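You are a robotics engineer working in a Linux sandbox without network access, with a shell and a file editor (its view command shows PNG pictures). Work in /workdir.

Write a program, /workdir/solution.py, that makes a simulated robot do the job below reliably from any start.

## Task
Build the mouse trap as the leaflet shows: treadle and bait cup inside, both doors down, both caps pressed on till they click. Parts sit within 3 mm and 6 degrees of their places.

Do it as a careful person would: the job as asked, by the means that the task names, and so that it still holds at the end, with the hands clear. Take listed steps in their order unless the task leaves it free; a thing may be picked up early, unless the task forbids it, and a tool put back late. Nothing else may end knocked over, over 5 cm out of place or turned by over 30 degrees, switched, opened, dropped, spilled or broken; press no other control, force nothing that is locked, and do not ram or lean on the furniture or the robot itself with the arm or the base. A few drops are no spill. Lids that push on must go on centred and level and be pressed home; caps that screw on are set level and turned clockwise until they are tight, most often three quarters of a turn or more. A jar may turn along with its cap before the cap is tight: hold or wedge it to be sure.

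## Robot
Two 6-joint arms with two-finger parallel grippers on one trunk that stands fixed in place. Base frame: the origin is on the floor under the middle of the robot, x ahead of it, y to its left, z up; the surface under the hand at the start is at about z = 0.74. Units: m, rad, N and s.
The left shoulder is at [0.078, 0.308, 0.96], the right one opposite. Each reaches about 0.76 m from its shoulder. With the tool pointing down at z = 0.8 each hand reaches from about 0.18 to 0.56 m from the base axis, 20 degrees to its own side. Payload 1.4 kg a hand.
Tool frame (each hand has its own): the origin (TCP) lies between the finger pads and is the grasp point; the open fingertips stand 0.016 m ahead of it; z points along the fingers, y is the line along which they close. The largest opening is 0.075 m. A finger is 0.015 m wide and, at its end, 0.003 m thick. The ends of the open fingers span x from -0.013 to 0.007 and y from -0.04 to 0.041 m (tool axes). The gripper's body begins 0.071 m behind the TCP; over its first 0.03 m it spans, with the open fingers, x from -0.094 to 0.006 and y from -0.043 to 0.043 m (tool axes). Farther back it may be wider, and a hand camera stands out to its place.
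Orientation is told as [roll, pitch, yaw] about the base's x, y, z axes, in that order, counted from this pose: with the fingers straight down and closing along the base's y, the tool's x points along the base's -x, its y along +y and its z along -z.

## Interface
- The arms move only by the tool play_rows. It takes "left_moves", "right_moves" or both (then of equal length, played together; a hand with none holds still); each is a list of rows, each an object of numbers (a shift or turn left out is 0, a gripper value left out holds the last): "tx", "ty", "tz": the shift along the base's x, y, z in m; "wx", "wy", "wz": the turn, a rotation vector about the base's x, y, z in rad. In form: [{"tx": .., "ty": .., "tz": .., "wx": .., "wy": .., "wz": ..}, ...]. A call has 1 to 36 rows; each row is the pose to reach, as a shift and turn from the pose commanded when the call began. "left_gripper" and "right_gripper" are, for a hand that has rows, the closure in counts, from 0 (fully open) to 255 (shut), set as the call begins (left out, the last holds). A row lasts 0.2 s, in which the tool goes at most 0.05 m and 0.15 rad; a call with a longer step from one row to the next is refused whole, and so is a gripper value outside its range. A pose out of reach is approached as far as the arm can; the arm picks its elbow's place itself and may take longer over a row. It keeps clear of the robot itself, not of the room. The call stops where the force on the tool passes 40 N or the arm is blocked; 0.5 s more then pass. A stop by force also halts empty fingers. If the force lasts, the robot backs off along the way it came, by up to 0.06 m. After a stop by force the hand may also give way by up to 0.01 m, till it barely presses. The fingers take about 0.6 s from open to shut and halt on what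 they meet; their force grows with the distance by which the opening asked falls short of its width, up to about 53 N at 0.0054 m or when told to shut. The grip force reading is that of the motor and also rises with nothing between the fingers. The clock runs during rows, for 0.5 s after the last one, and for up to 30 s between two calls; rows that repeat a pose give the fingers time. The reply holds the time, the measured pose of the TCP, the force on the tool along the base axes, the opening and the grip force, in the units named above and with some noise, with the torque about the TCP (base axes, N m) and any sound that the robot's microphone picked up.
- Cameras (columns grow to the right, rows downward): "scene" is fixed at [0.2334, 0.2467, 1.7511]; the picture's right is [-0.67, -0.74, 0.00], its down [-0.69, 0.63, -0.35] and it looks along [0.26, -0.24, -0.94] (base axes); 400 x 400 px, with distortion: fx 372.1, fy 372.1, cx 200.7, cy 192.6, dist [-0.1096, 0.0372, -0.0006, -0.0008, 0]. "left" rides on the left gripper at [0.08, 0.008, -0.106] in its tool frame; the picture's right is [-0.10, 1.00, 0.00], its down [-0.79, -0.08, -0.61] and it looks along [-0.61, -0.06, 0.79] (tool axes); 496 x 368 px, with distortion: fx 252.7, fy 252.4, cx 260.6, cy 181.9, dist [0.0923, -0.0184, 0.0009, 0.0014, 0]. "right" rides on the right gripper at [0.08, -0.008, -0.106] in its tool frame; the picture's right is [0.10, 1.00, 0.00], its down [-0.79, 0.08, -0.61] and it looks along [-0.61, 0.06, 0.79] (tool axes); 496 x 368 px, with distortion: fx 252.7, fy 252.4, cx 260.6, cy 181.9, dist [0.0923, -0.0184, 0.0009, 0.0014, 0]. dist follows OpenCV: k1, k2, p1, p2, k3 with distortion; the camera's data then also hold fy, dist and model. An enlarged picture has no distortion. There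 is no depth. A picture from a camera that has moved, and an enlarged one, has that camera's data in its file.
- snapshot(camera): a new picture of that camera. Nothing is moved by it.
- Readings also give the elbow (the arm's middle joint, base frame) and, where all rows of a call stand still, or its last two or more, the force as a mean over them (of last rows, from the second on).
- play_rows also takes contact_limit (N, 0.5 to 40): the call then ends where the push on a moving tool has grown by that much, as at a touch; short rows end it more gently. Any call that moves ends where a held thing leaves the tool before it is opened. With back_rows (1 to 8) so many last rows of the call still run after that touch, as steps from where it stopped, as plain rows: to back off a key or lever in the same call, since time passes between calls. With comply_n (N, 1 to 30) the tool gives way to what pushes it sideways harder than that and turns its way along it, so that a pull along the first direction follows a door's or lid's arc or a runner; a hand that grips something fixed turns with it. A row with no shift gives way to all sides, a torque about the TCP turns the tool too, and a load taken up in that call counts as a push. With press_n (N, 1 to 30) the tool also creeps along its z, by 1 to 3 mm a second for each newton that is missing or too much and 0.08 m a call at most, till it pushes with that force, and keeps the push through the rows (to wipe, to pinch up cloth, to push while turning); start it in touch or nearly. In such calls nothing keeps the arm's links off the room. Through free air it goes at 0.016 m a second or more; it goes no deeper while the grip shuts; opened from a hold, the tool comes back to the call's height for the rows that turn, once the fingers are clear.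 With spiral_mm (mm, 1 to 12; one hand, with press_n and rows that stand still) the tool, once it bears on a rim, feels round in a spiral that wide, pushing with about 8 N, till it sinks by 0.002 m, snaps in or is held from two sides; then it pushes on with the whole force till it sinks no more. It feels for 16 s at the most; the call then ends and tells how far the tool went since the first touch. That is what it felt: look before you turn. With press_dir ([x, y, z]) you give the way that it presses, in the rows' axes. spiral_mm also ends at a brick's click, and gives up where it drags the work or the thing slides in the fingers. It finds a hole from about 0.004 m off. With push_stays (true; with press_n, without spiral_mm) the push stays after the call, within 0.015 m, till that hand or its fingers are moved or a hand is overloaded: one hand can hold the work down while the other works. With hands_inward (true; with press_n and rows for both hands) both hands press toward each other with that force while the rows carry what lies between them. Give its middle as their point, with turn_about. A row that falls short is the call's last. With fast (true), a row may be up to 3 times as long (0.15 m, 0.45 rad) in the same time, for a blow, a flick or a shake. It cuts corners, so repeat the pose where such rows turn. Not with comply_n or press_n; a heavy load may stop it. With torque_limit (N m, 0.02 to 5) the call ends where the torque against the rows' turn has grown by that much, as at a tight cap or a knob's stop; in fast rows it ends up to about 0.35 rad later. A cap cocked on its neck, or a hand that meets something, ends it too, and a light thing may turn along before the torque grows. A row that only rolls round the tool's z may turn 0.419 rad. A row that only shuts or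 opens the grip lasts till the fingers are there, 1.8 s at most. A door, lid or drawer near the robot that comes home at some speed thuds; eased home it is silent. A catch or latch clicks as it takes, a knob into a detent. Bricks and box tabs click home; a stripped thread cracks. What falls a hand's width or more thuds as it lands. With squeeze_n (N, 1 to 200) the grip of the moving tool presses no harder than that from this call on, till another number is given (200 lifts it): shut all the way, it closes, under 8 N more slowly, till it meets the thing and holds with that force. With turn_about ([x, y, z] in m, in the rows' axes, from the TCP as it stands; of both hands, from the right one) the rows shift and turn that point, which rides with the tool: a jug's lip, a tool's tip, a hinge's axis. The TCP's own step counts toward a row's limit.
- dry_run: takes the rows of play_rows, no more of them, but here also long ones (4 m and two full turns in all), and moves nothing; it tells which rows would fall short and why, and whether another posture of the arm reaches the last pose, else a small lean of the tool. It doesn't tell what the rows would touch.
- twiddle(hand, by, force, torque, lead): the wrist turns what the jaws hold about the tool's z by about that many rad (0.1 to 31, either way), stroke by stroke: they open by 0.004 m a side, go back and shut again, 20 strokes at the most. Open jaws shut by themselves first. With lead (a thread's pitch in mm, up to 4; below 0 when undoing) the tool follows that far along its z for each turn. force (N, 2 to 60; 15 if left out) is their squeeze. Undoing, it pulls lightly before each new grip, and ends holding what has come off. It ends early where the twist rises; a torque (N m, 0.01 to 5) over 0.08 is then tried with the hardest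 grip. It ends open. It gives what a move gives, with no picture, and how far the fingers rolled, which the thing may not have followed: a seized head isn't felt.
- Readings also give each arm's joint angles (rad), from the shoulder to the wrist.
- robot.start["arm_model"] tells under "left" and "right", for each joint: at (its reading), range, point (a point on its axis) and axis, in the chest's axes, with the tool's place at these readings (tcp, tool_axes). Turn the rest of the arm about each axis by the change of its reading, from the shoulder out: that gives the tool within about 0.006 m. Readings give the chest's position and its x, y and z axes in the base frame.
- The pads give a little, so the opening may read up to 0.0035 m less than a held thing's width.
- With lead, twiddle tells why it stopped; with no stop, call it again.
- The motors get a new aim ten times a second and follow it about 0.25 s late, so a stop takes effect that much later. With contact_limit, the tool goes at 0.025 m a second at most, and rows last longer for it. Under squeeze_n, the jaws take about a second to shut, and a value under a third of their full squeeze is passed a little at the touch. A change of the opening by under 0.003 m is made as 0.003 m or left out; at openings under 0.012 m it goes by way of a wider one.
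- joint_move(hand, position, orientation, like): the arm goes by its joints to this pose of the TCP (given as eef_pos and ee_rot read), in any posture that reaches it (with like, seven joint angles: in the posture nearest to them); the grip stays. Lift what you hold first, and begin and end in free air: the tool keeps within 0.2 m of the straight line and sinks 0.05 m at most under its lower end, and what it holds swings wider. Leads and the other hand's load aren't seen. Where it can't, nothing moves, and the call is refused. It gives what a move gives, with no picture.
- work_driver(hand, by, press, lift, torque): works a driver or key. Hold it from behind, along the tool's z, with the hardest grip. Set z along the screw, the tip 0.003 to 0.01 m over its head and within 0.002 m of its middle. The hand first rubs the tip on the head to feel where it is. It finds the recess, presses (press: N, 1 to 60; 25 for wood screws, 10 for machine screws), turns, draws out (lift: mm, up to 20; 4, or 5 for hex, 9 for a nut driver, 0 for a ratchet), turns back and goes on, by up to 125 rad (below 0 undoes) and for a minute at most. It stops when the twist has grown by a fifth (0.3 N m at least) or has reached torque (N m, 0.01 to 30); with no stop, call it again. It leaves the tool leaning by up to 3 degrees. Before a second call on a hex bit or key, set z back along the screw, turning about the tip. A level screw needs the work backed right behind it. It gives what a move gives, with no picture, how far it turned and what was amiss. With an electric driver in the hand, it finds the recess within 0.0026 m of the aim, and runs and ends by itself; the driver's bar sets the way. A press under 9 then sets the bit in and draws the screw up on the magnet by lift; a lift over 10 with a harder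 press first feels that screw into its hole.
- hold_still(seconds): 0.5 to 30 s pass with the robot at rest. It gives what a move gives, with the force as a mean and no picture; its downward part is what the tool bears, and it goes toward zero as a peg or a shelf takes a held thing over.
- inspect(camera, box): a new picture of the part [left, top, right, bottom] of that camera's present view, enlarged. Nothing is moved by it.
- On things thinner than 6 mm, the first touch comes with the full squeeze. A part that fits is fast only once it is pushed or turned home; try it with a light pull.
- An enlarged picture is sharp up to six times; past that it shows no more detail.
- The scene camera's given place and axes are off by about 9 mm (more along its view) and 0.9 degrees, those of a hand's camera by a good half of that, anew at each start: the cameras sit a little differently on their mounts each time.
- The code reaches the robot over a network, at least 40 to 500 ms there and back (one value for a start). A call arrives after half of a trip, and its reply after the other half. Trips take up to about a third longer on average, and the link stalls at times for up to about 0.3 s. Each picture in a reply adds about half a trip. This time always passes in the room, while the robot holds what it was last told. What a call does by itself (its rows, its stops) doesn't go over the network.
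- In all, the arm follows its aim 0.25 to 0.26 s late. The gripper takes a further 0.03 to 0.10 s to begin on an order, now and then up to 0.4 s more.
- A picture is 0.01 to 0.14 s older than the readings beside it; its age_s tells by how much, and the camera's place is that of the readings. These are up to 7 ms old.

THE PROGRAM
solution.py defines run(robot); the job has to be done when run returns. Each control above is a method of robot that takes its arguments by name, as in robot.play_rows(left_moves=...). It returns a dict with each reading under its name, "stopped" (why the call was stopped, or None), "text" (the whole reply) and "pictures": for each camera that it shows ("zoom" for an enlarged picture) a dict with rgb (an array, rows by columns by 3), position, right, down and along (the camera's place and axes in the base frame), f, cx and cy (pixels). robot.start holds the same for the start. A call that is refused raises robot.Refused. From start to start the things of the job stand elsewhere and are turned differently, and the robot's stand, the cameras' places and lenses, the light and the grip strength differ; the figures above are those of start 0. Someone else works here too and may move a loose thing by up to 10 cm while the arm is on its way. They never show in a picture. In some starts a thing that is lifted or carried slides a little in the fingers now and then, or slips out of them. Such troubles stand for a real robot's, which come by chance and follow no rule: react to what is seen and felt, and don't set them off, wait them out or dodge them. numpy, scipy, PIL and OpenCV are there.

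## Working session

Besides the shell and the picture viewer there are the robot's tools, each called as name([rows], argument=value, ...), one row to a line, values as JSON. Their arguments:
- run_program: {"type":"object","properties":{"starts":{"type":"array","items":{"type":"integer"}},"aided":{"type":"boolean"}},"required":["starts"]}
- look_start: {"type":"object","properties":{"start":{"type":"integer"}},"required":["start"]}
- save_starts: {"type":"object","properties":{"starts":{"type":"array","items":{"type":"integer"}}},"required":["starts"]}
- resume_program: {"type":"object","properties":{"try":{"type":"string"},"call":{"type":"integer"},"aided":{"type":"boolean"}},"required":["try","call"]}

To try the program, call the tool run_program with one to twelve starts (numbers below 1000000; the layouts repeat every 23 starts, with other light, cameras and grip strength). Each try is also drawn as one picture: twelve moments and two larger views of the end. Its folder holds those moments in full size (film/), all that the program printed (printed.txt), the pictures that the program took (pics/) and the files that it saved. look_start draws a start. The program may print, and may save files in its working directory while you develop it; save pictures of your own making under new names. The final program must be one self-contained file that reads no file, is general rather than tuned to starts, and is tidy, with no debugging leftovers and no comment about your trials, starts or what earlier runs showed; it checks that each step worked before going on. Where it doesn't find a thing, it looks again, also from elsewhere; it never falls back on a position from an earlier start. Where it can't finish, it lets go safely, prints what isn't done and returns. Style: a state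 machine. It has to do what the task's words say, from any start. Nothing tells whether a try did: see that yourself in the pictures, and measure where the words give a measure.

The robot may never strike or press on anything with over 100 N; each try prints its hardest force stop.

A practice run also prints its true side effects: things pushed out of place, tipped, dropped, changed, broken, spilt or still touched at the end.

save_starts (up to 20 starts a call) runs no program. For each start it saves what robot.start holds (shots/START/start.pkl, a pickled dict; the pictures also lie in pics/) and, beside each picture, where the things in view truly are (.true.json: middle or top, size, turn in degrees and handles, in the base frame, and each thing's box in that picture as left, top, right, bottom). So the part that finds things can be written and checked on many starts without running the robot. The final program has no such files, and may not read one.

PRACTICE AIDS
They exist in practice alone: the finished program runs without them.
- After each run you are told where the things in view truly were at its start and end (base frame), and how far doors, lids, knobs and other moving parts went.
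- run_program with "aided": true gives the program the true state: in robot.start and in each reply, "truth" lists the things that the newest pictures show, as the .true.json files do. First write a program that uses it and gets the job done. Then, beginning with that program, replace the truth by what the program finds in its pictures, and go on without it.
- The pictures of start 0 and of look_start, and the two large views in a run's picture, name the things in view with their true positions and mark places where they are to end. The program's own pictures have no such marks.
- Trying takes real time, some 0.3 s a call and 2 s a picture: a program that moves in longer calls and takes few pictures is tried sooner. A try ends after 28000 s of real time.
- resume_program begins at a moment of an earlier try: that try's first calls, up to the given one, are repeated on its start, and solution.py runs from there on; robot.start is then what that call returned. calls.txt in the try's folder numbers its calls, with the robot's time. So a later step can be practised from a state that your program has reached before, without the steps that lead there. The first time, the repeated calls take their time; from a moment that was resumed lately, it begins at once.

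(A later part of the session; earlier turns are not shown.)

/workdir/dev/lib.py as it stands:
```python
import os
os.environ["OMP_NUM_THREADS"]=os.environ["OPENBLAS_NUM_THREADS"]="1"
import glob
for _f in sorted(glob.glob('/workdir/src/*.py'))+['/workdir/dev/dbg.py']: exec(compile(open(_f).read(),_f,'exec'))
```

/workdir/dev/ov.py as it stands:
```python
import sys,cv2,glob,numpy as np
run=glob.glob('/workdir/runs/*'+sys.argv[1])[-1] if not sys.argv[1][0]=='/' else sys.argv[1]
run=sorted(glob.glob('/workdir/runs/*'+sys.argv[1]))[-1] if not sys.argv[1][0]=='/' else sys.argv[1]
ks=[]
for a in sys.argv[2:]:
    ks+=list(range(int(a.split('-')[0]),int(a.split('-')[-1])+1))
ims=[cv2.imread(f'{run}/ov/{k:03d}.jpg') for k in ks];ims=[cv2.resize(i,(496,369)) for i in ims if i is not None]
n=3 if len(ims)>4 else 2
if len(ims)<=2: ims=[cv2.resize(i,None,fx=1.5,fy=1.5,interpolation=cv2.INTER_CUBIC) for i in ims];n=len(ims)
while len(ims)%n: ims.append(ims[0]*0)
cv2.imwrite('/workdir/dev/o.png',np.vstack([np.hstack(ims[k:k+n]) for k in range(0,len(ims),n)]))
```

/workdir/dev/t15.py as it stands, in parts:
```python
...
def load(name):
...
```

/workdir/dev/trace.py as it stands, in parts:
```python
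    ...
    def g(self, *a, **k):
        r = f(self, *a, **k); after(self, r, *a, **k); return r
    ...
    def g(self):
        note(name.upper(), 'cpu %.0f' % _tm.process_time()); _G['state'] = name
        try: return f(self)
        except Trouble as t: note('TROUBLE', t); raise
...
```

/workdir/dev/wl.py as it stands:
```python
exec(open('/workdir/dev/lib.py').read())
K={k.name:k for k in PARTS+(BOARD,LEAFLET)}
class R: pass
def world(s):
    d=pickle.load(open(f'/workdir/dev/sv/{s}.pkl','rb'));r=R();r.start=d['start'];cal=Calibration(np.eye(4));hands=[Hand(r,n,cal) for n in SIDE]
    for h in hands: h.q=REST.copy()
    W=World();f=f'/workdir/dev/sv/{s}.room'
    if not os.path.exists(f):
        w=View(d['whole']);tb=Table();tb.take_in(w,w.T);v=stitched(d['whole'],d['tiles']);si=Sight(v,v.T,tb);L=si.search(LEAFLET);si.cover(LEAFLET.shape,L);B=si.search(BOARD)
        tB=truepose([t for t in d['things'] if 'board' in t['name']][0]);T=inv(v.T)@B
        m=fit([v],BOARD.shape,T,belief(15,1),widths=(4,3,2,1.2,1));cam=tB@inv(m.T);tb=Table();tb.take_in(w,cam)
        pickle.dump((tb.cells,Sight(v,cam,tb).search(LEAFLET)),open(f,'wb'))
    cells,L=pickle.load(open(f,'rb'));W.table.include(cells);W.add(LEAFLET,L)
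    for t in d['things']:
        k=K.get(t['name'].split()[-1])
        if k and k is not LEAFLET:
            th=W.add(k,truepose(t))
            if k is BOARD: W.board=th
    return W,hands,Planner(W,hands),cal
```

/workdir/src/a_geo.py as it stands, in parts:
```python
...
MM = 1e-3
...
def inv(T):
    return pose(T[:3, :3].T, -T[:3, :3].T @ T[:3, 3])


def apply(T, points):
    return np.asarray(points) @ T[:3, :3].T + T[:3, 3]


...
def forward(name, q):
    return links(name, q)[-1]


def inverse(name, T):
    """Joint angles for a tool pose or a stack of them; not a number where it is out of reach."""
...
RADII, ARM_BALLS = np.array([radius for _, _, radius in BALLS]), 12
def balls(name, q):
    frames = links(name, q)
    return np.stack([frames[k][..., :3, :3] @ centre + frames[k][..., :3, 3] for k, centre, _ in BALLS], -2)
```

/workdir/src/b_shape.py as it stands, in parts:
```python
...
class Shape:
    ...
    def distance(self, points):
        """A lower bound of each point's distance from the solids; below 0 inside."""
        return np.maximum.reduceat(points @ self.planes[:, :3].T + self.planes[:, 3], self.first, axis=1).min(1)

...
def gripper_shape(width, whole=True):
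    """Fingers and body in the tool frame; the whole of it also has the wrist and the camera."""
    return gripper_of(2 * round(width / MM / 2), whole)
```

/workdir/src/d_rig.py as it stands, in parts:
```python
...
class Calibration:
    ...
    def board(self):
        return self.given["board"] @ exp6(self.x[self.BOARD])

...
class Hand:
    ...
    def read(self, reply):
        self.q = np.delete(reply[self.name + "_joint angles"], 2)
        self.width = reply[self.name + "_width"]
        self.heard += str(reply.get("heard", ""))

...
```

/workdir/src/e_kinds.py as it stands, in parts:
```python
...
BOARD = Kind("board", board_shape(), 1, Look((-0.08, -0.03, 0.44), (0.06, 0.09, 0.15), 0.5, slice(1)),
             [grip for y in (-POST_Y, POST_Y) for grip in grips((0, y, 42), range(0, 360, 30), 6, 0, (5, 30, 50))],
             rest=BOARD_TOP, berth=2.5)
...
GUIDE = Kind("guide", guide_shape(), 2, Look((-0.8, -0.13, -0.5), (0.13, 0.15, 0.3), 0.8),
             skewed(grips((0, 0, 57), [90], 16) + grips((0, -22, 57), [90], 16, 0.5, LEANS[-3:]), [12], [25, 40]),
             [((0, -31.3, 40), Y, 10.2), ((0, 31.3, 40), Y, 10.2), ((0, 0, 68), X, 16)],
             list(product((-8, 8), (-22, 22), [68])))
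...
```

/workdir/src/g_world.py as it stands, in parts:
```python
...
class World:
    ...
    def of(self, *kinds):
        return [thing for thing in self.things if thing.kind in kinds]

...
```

View /workdir/dev/o.png

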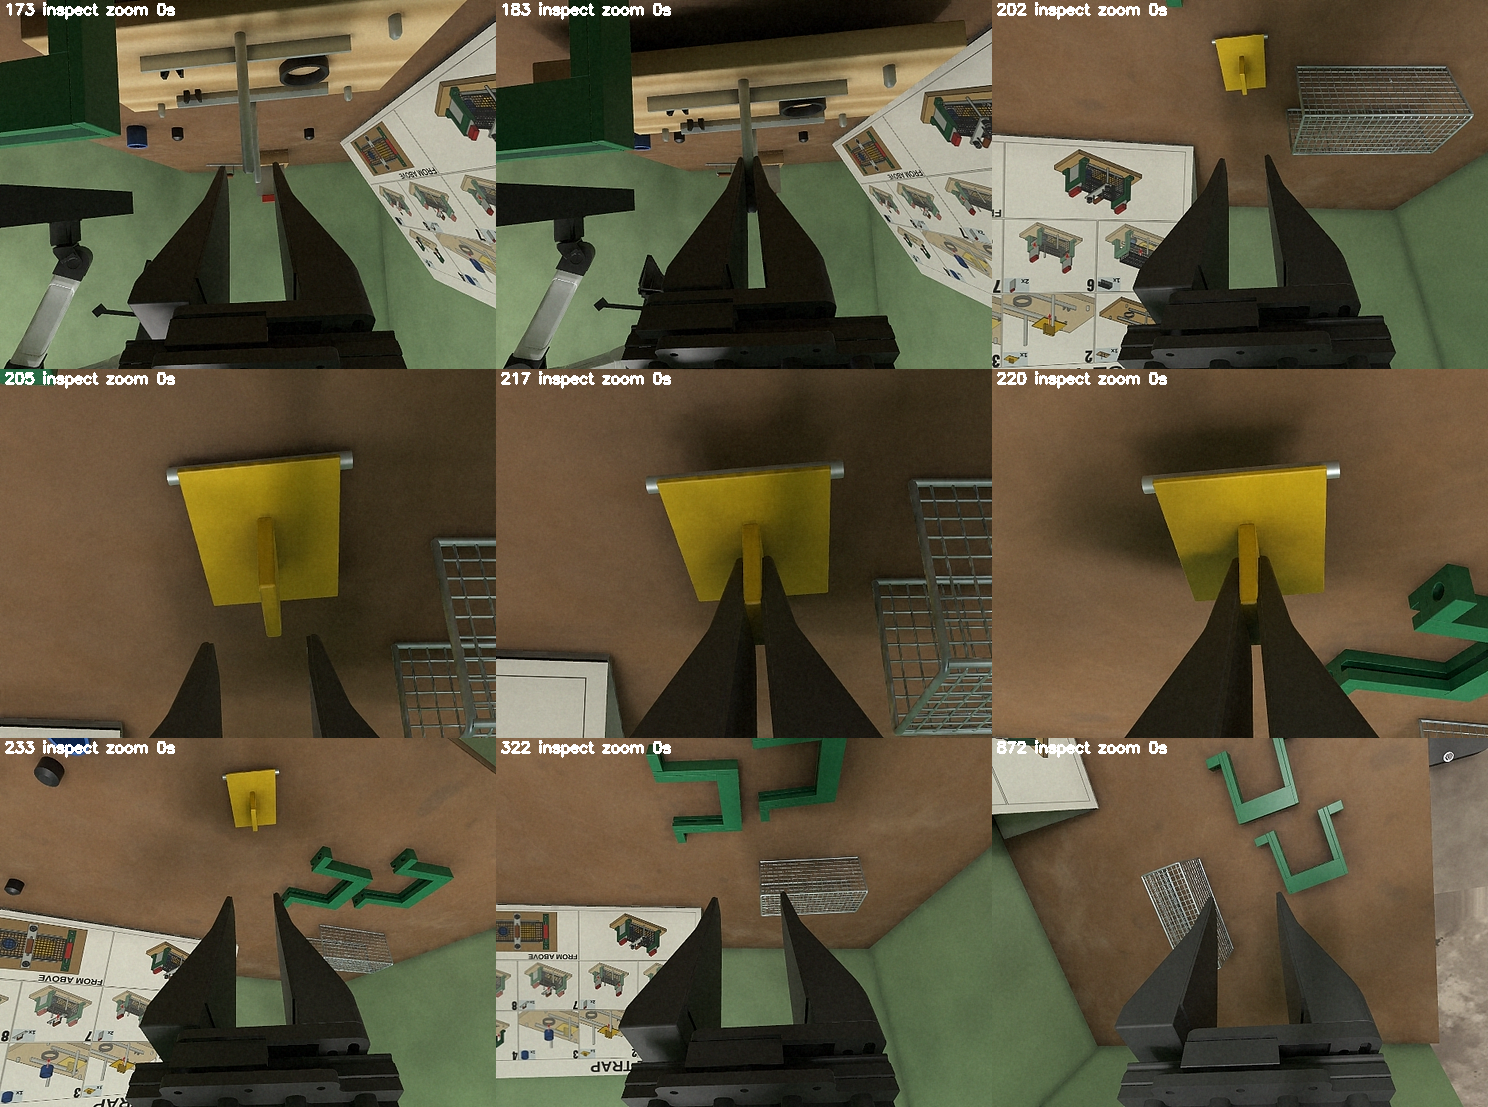

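```bash
cd /workdir/dev; sed -n '/^def gripper_shape/,/^def finger_outline/p' ../src/b_shape.py; sed -n '/^BALLS/,/^RADII/p' ../src/a_geo.py; cat ../src/d_rig.py | sed -n '/^class Hand/,$p'
```

```text
def gripper_shape(width, whole=True):
    """Fingers and body in the tool frame; the whole of it also has the wrist and the camera."""
    return gripper_of(2 * round(width / MM / 2), whole)
BALLS = ([(0, (0, 0, z), 0.046) for z in (0, 0.07, 0.14, 0.2, 0.264)]
         + [(1, (-0.06, 0, z), 0.046) for z in (0.01, 0.07, 0.13, 0.19, 0.245)]
         + [(3, (0, 0, 0), 0.046), (3, (-0.065, 0, 0), 0.044)]
         + [(4, (-0.044, 0, -0.115), 0.04), (4, (-0.065, 0, -0.07), 0.055), (4, (-0.02, 0, -0.07), 0.055),
            (4, (-0.01, 0, -0.02), 0.048), (4, (0.085, 0, -0.117), 0.03)])
RADII, ARM_BALLS = np.array([radius for _, _, radius in BALLS]), 12
class Hand:
    """An arm with its gripper and camera.

    q is the joint angles as read, and aim is where the joints come to rest, on average, under the present command.
    load is the thing in the fingers, hold its pose in the tool frame, and held the mean and prior for measuring that.
    heard is what the microphone has picked up since the load was taken.
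    """

    def __init__(self, robot, name, calibration):
        self.robot, self.name, self.calibration = robot, name, calibration
        self.lens = View(robot.start["pictures"][name])
        self.load = self.hold = self.held = self.gripped = None
        self.heard = ""
        self.read(robot.start)
        self.aim, self.looks = self.joints(), 0

    def read(self, reply):
        self.q = np.delete(reply[self.name + "_joint angles"], 2)
        self.width = reply[self.name + "_width"]
        self.heard += str(reply.get("heard", ""))

    def dropped(self):
        return bool(self.load) and self.width < self.gripped / 2

    def bodies(self):
        """The gripper and its load, each as shape and pose in the tool frame."""
        return [(gripper_shape(self.width), np.eye(4))] + ([(self.load.shape, self.hold)] if self.load else [])

    def joints(self):
        return self.q + self.calibration.error(self.name, self.q)

    def tool(self):
        return forward(self.name, self.joints())

    def mount(self):
        return self.calibration.mount(self.name)

    def camera(self):
        return self.tool() @ self.mount()

    def aimed(self):
        return forward(self.name, self.aim)

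    def as_read(self, q):
        """The tool pose that the robot reads when its joints truly stand at q."""
        return forward(self.name, q - self.calibration.error(self.name, q - self.calibration.error(self.name, q)))

    def allows(self, q):
        return within_limits(q, 0.1, 0.75) & within_limits(q - self.calibration.offsets(self.name), 0.1, 0.6)

    def strain(self, T):
        """How awkward tool poses are for this arm; infinite where it cannot take them."""
        q = inverse(self.name, T)
        cost = ((np.maximum(1.3 - q[..., 2], 0) / 0.55) ** 2 + 0.5 * (q[..., 3] / 1.45) ** 8
                + 0.5 * (q[..., 4] - np.pi / 2) ** 2 + 0.7 * (q[..., 5] / 1.95) ** 6)
        return np.where(self.allows(q) & (T[..., 2, 2] < -0.3), cost, np.inf)

    def sees_foot(self, grip):
        """Whether the foot of a thing that is held by this grip is in the camera's view."""
        return self.lens.shows(self.lens.pixels(inv(grip.G @ self.mount())[:3, 3]), 20)

    def solve(self, T):
        q = inverse(self.name, T)
        if not within_limits(q - self.calibration.offsets(self.name), 0.02, 0.48):
            raise Trouble("a pose is out of reach")
        return q

    def play(self, aims, **options):
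        """Aims at these joint angles, one row for each; tells whether all rows were played."""
        for k in range(0, len(aims), 36):
            start, rows = self.as_read(self.aim), []
            for T in map(self.as_read, aims[k:k + 36]):
                step = np.r_[T[:3, 3] - start[:3, 3], Rotation.from_matrix(T[:3, :3] @ start[:3, :3].T).as_rotvec()]
                rows.append(dict(zip(("tx", "ty", "tz", "wx", "wy", "wz"), step.tolist())))
            reply = self.robot.play_rows(**{self.name + "_moves": rows}, **options)
            self.read(reply)
            whole = not reply["stopped"] and "as far as the arm can" not in reply["text"]
            self.aim = aims[k:k + 36][-1] if whole else self.joints()
            if self.dropped():
                raise Trouble(f"the {self.load.kind.name} has slipped out of the fingers")
            if not whole:
                return False
        return True

    def steps(self, way, stride, start=None):
        """The way through these joint angles, cut into rows that go no farther than stride."""
        if not np.isfinite(way).all():
            raise Trouble("a pose is out of reach")
        rows = [self.aim if start is None else start]
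        for q in way:
            poses = forward(self.name, np.linspace(rows[-1], q, 7))
            longest = max(max(d / stride, a / min(0.12, 5 * stride)) for d, a in map(gap, poses, poses[1:]))
            rows += list(np.linspace(rows[-1], q, int(6 * longest) + 2)[1:])
        return rows[1:]

    def go(self, rows):
        if not self.play(rows):
            raise Trouble("the arm was stopped")

    def travel(self, way, stride):
        self.aim, self.looks = self.joints(), 0
        self.go(self.steps(way, stride))

    def rise(self, height, onward=()):
        """Goes slowly straight up, then briskly along the onward joint angles."""
        heights = np.linspace(0, max(height, MM), int(max(height, 0) / (10 * MM)) + 2)[1:]
        rows = self.steps([inverse(self.name, shift(z=z) @ self.aimed()) for z in heights], 0.006)
        self.go(rows + self.steps(onward, 0.02, rows[-1]))

    def settle(self, T, via=()):
        """Comes to T from a little above, each joint always from the same side, so that friction acts alike."""
        if len(via):
            self.aim, self.looks = self.joints(), 0
        q = self.solve(T)
        up = 3 * (q - inverse(self.name, shift(z=-5 * MM) @ T))
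        back = np.where(np.abs(up) > 0.016, up, np.where(up < -0.003, -0.016, 0.016))
        self.go(self.steps([*via, q + back], 0.015) + [q + back * k / 3 for k in (3, 2, 1, 0)])

    def reckon(self, moved, free=True):
        """Takes in a look that showed the work moved by so much. In free air it also tells where the arm rests."""
        aim = moved @ self.aimed()
        if free:
            self.looks = 1 if gap(aim, self.tool())[0] > 3 * MM else min(self.looks + 1, 3)
            aim = blend(aim, self.tool(), 1 / self.looks)
        q = inverse(self.name, aim)
        self.aim = q if np.isfinite(q).all() else self.joints()

    def descend(self, T):
        """Goes straight down onto T in short steps till something holds it up; returns how far above T it ends."""
        height = max(self.aimed()[2, 3] - T[2, 3], 0)
        for z in np.linspace(height, 0, int(height / STEP) + 2):
            rows = self.steps([self.solve(shift(z=z) @ T)], STEP)
            if not self.play(rows + rows[-1:]) or self.tool()[2, 3] - T[2, 3] - z > STEP:
                break
        return self.tool()[2, 3] - T[2, 3]

    def glide(self, T):
        self.go(self.steps([self.solve(blend(self.aimed(), T, share)) for share in (0.33, 0.67, 1, 1)], STEP))

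    def press(self, T, force):
        """Pushes straight down from tool pose T: each joint is aimed past it by what its spring then has to bear."""
        q = self.solve(T)
        heights = (forward(self.name, np.vstack([q, q + 1e-5 * np.eye(6)])) @ PAD)[:, 2, 3]
        rows = self.steps([q - force * (heights[1:] - heights[0]) / 1e-5 / STIFFNESS], 0.003)
        return self.play(rows + rows[-1:] * 2)

    def relax(self):
        """Takes back the part of the command that only presses on something."""
        self.play(self.steps([self.joints()], 0.003))

    def grip(self, width, squeeze=200):
        counts = round(255 * (1 - np.clip(width, 0, OPEN) / OPEN))
        self.play([self.aim] * 7, squeeze_n=squeeze, **{self.name + "_gripper": counts})

    def take(self, thing, hold):
        self.load, self.gripped, self.heard, thing.stand, thing.quality = thing, self.width, "", None, 0.0
        self.trust(hold, 1.2, 0.7)

    def trust(self, hold, mm, degrees):
        self.hold, self.held = hold, (hold, in_fingers(hold, mm, degrees))

    def picture(self, points=None, margin=0):
        """A picture that frames these world points with a margin in pixels, or else the whole view."""
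        size = self.lens.size
        middle, span = size / 2, size
        if points is not None:
            uv = np.clip(self.lens.pixels(apply(inv(self.camera()), points)), 0, size)
            span = size * np.clip(((np.ptp(uv, axis=0) + 2 * margin) / size).max(), 0.42, 1)
            middle = np.clip((uv.min(0) + uv.max(0)) / 2, span / 2, size - span / 2)
        box = np.r_[middle - span / 2, middle + span / 2].round().astype(int).tolist()
        return View(self.robot.inspect(camera=self.name, box=box)["pictures"]["zoom"])
```

```bash
cd /workdir/dev; sed -n '/^def gripper_of/,/^def gripper_shape/p' ../src/b_shape.py; cat > t26.py <<'EOF'
exec(open('/workdir/dev/wl.py').read())
W,hands,P,cal=world(21);G=W.of(GUIDE);print([g.T[:3,3].round(3) for g in G])
f=open('/workdir/runs/034_start67/log.pks','rb');n=-1;last=None
def dist(a,A,b,B): return min(b.distance(apply(inv(B)@A,a.skin)).min(),a.distance(apply(inv(A)@B,b.skin)).min())
while n<221:
    name,k,r=pickle.load(f);n+=1
    if not isinstance(r,dict) or 'left_joint angles' not in r: continue
    q=np.delete(r['left_joint angles'],2);T=forward('left',q)
    if n>=169 and 'left_moves' in k:
        out=[]
        for row in k['left_moves']:
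            X=last.copy();X[:3,:3]=Rotation.from_rotvec([row['wx'],row['wy'],row['wz']]).as_matrix()@last[:3,:3];X[:3,3]+=[row['tx'],row['ty'],row['tz']]
            qq=inverse('left',X);c=balls('left',qq)[:ARM_BALLS]
            d=min(dist(gripper_shape(0.02),X,g.shape,g.T) for g in G);b=min((g.shape.distance(apply(inv(g.T),c))-RADII[:ARM_BALLS]).min() for g in G)
            if n==182: hold=inv(last)@W.board.T
            e=min(dist(BOARD.shape,X@hold,g.shape,g.T) for g in G) if 182<=n<=196 else 1
            out.append((round(d/MM),round(b/MM),round(e/MM)))
        if min(map(min,out))<30: print(n,r.get('heard'),out[:20])
    last=T
EOF
python t26.py | cut -c1-330
```

```text
def gripper_of(opening, whole):
    s, w = Shape(), opening / 2
    levels = [(16.4, -4.7, 2.9), (-11, -29, 7.6), (-30, -50, 15.5), (-47, -86, 29), (-63, -90, 29)]
    for b in (-1, 1):
        for pair in zip(levels, levels[1:]):
            s.solid([(x, b * y, z) for z, far, thick in pair for x in (far, 6.5) for y in (w, w + thick)])
    s.box((-94, 7), (-50, 50), (-90, -56), weight=0)
    if whole:
        s.lathe((-44, 0, -195), Z, [(32, 0), (32, 105)], seen=False)
        s.box((-20, 80), (-14, 14), (-123, -110), weight=0)
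        s.solid([(88 + x, y, -117 + z) for y in (-21, 21) for x, z in [(17, 0), (-17, 0), (0, 17), (0, -17)]])
    return s.done()


def gripper_shape(width, whole=True):
[array([0.44 , 0.315, 0.74 ]), array([0.472, 0.258, 0.74 ])]
172 None [(69, 182, 1000), (64, 181, 1000), (59, 179, 1000), (57, 177, 1000), (55, 174, 1000), (52, 171, 1000), (53, 168, 1000), (52, 163, 1000), (52, 157, 1000), (47, 151, 1000), (37, 142, 1000), (34, 133, 1000), (36, 130, 1000), (36, 127, 1000), (36, 127, 1000), (36, 122, 1000), (32, 117, 1000), (29, 112, 1000)]
174 None [(29, 113, 1000), (29, 113, 1000)]
175 None [(25, 106, 1000), (25, 106, 1000)]
176 None [(24, 103, 1000), (24, 103, 1000)]
177 None [(22, 100, 1000), (22, 100, 1000)]
178 None [(21, 97, 1000), (21, 97, 1000)]
179 None [(17, 91, 1000), (17, 91, 1000)]
180 None [(16, 88, 1000), (16, 88, 1000)]
181 None [(15, 87, 1000), (15, 87, 1000), (15, 87, 1000), (15, 87, 1000), (15, 87, 1000), (15, 87, 1000), (15, 87, 1000)]
182 None [(17, 91, 35), (20, 96, 35), (22, 100, 35), (24, 104, 35), (26, 108, 35), (29, 112, 35)]
184 None [(29, 121, 25), (33, 132, 19), (37, 142, 10), (46, 151, 1), (52, 160, 0), (53, 168, 10), (53, 173, 16), (57, 176, 22), (61, 179, 27), (68, 181, 30), (70, 186, 26), (74, 196, 27), (73, 200, 24), (72, 202, 22), (66, 205, 25), (59, 206, 23), (59, 210, 23), (66, 227, 27), (67, 227, 23), (67, 227, 20)]
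204 None [(42, 184, 1000), (39, 173, 1000), (37, 163, 1000), (35, 152, 1000), (34, 141, 1000), (33, 131, 1000), (33, 120, 1000), (34, 114, 1000), (34, 114, 1000), (32, 109, 1000), (27, 104, 1000), (24, 99, 1000)]
206 None [(34, 113, 1000), (34, 113, 1000), (31, 108, 1000), (27, 103, 1000), (24, 98, 1000)]
208 None [(23, 98, 1000), (23, 98, 1000)]
209 None [(20, 94, 1000), (20, 94, 1000)]
210 None [(17, 89, 1000), (17, 89, 1000)]
211 None [(14, 86, 1000), (14, 86, 1000)]
212 None [(10, 81, 1000), (10, 81, 1000)]
213 None [(7, 77, 1000), (7, 77, 1000)]
214 None [(4, 73, 1000), (4, 73, 1000)]
215 None [(4, 73, 1000), (4, 73, 1000), (4, 73, 1000), (4, 73, 1000), (4, 73, 1000), (4, 73, 1000), (4, 73, 1000)]
216 None [(7, 77, 1000), (10, 81, 1000), (14, 85, 1000), (17, 89, 1000), (20, 94, 1000), (23, 98, 1000)]
218 None [(30, 108, 1000), (30, 111, 1000), (29, 113, 1000), (32, 133, 1000), (35, 152, 1000), (37, 163, 1000), (39, 173, 1000), (36, 174, 1000), (32, 175, 1000), (24, 175, 1000), (25, 175, 1000), (32, 175, 1000), (36, 175, 1000), (39, 165, 1000), (41, 155, 1000), (43, 145, 1000), (42, 135, 1000), (43, 124, 1000), (41, 114, 1000
```

```bash
cd /workdir/dev; grep -E " loose #" ../runs/034_start67/notes.txt | tail -12 | cut -c1-60; python ov.py 034_start67 $(grep -E " loose #" ../runs/034_start67/notes.txt | tail -12 | sed -E 's/.*#([0-9]+).*/\1/' | awk 'NR%2==1' | tr '\n' ' '); sed -n '/^def fit(/,/^def slide/p' ../src/c_vis.py
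```

```text
[282 440s]  loose #57 q0.88 n108 d(1.35 1.73 1.71 | 0.17 -0.
[284 442s]  loose #58 q0.89 n108 d(-1.27 0.05 1.17 | 0.12 -0
[592 815s]  loose #84 q0.55 n289 d(1.29 -3.85 -0.58 | -0.06 
[594 819s]  loose #85 q0.46 n214 d(-5.03 5.77 1.53 | -0.82 0
[596 821s]  loose #86 q0.38 n216 d(0.34 -1.04 0.77 | 0.18 -0
[991 1372s]  loose #124 q0.56 n243 d(1.30 0.13 0.07 | -0.32 
[1109 1551s]  loose #150 q0.57 n350 d(-0.01 1.74 1.24 | -0.0
[1111 1555s]  loose #151 q0.52 n366 d(0.60 2.97 -2.95 | 0.12
[1113 1557s]  loose #152 q0.53 n359 d(-0.99 -5.44 -3.27 | 0.
[1115 1559s]  loose #153 q0.52 n359 d(-0.29 -5.05 -3.20 | 0.
[1117 1561s]  loose #154 q0.51 n366 d(-0.31 -4.43 -2.82 | 0.
[1153 1611s]  loose #160 q0.58 n276 d(-0.91 -2.41 -0.46 | -0
def fit(views, shape, T, prior, screens=(), widths=(4, 2.5, 1.5, 1), mean=None):
    """Moves pose T till the shape's edges lie on those of the pictures, held to mean by the prior."""
    mean = T if mean is None else mean
    for width in widths:
        found = []
        for view in views:
            i, P, uv, normal, cue = outline(view, shape, T, screens)
            if len(i):
                offset, power = crossings(view, uv, normal, cue, width, shape.limb[i] == WIRE)
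                found.append((view, P, normal, (uv * normal).sum(1)[:, None] + offset, power, shape.weight[i]))
        if not found:
            return Match(T, prior, 0.0, 0)
        for _ in range(5):
            H, b, agree, count = prior.copy(), -prior @ log6(inv(mean) @ T), 0.0, 0.0
            for view, P, normal, goal, power, weight in found:
                error = goal - (view.pixels(apply(view.at @ T, P)) * normal).sum(1)[:, None]
                like = power * np.exp(-0.5 * (error / width) ** 2)
                share = like / (like.sum(1, keepdims=True) + 0.15) * weight.clip(0)[:, None] / (2 * width ** 2)
                J = slopes(view, view.at @ T, P, normal)
                H += J.T @ (J * share.sum(1)[:, None])
                b += J.T @ (share * error).sum(1)
                agree += weight @ (power * np.exp(-0.5 * (error / 1.2) ** 2)).max(1)
                count += weight.clip(1e-6).sum()
            T = T @ exp6(np.linalg.solve(H, b))
    return Match(T, H, agree / count, count)


def window(image, low, high):
    """The part of an image between two pixels, black beyond its border."""
    M = np.array([[1, 0, -low[0]], [0, 1, -low[1]]], float)
    return cv2.warpAffine(image, M, (int(high[0] - low[0]), int(high[1] - low[1])), flags=cv2.INTER_NEAREST)


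def slide(view, shape, T, reach, screens=(), blur=2.0):
```

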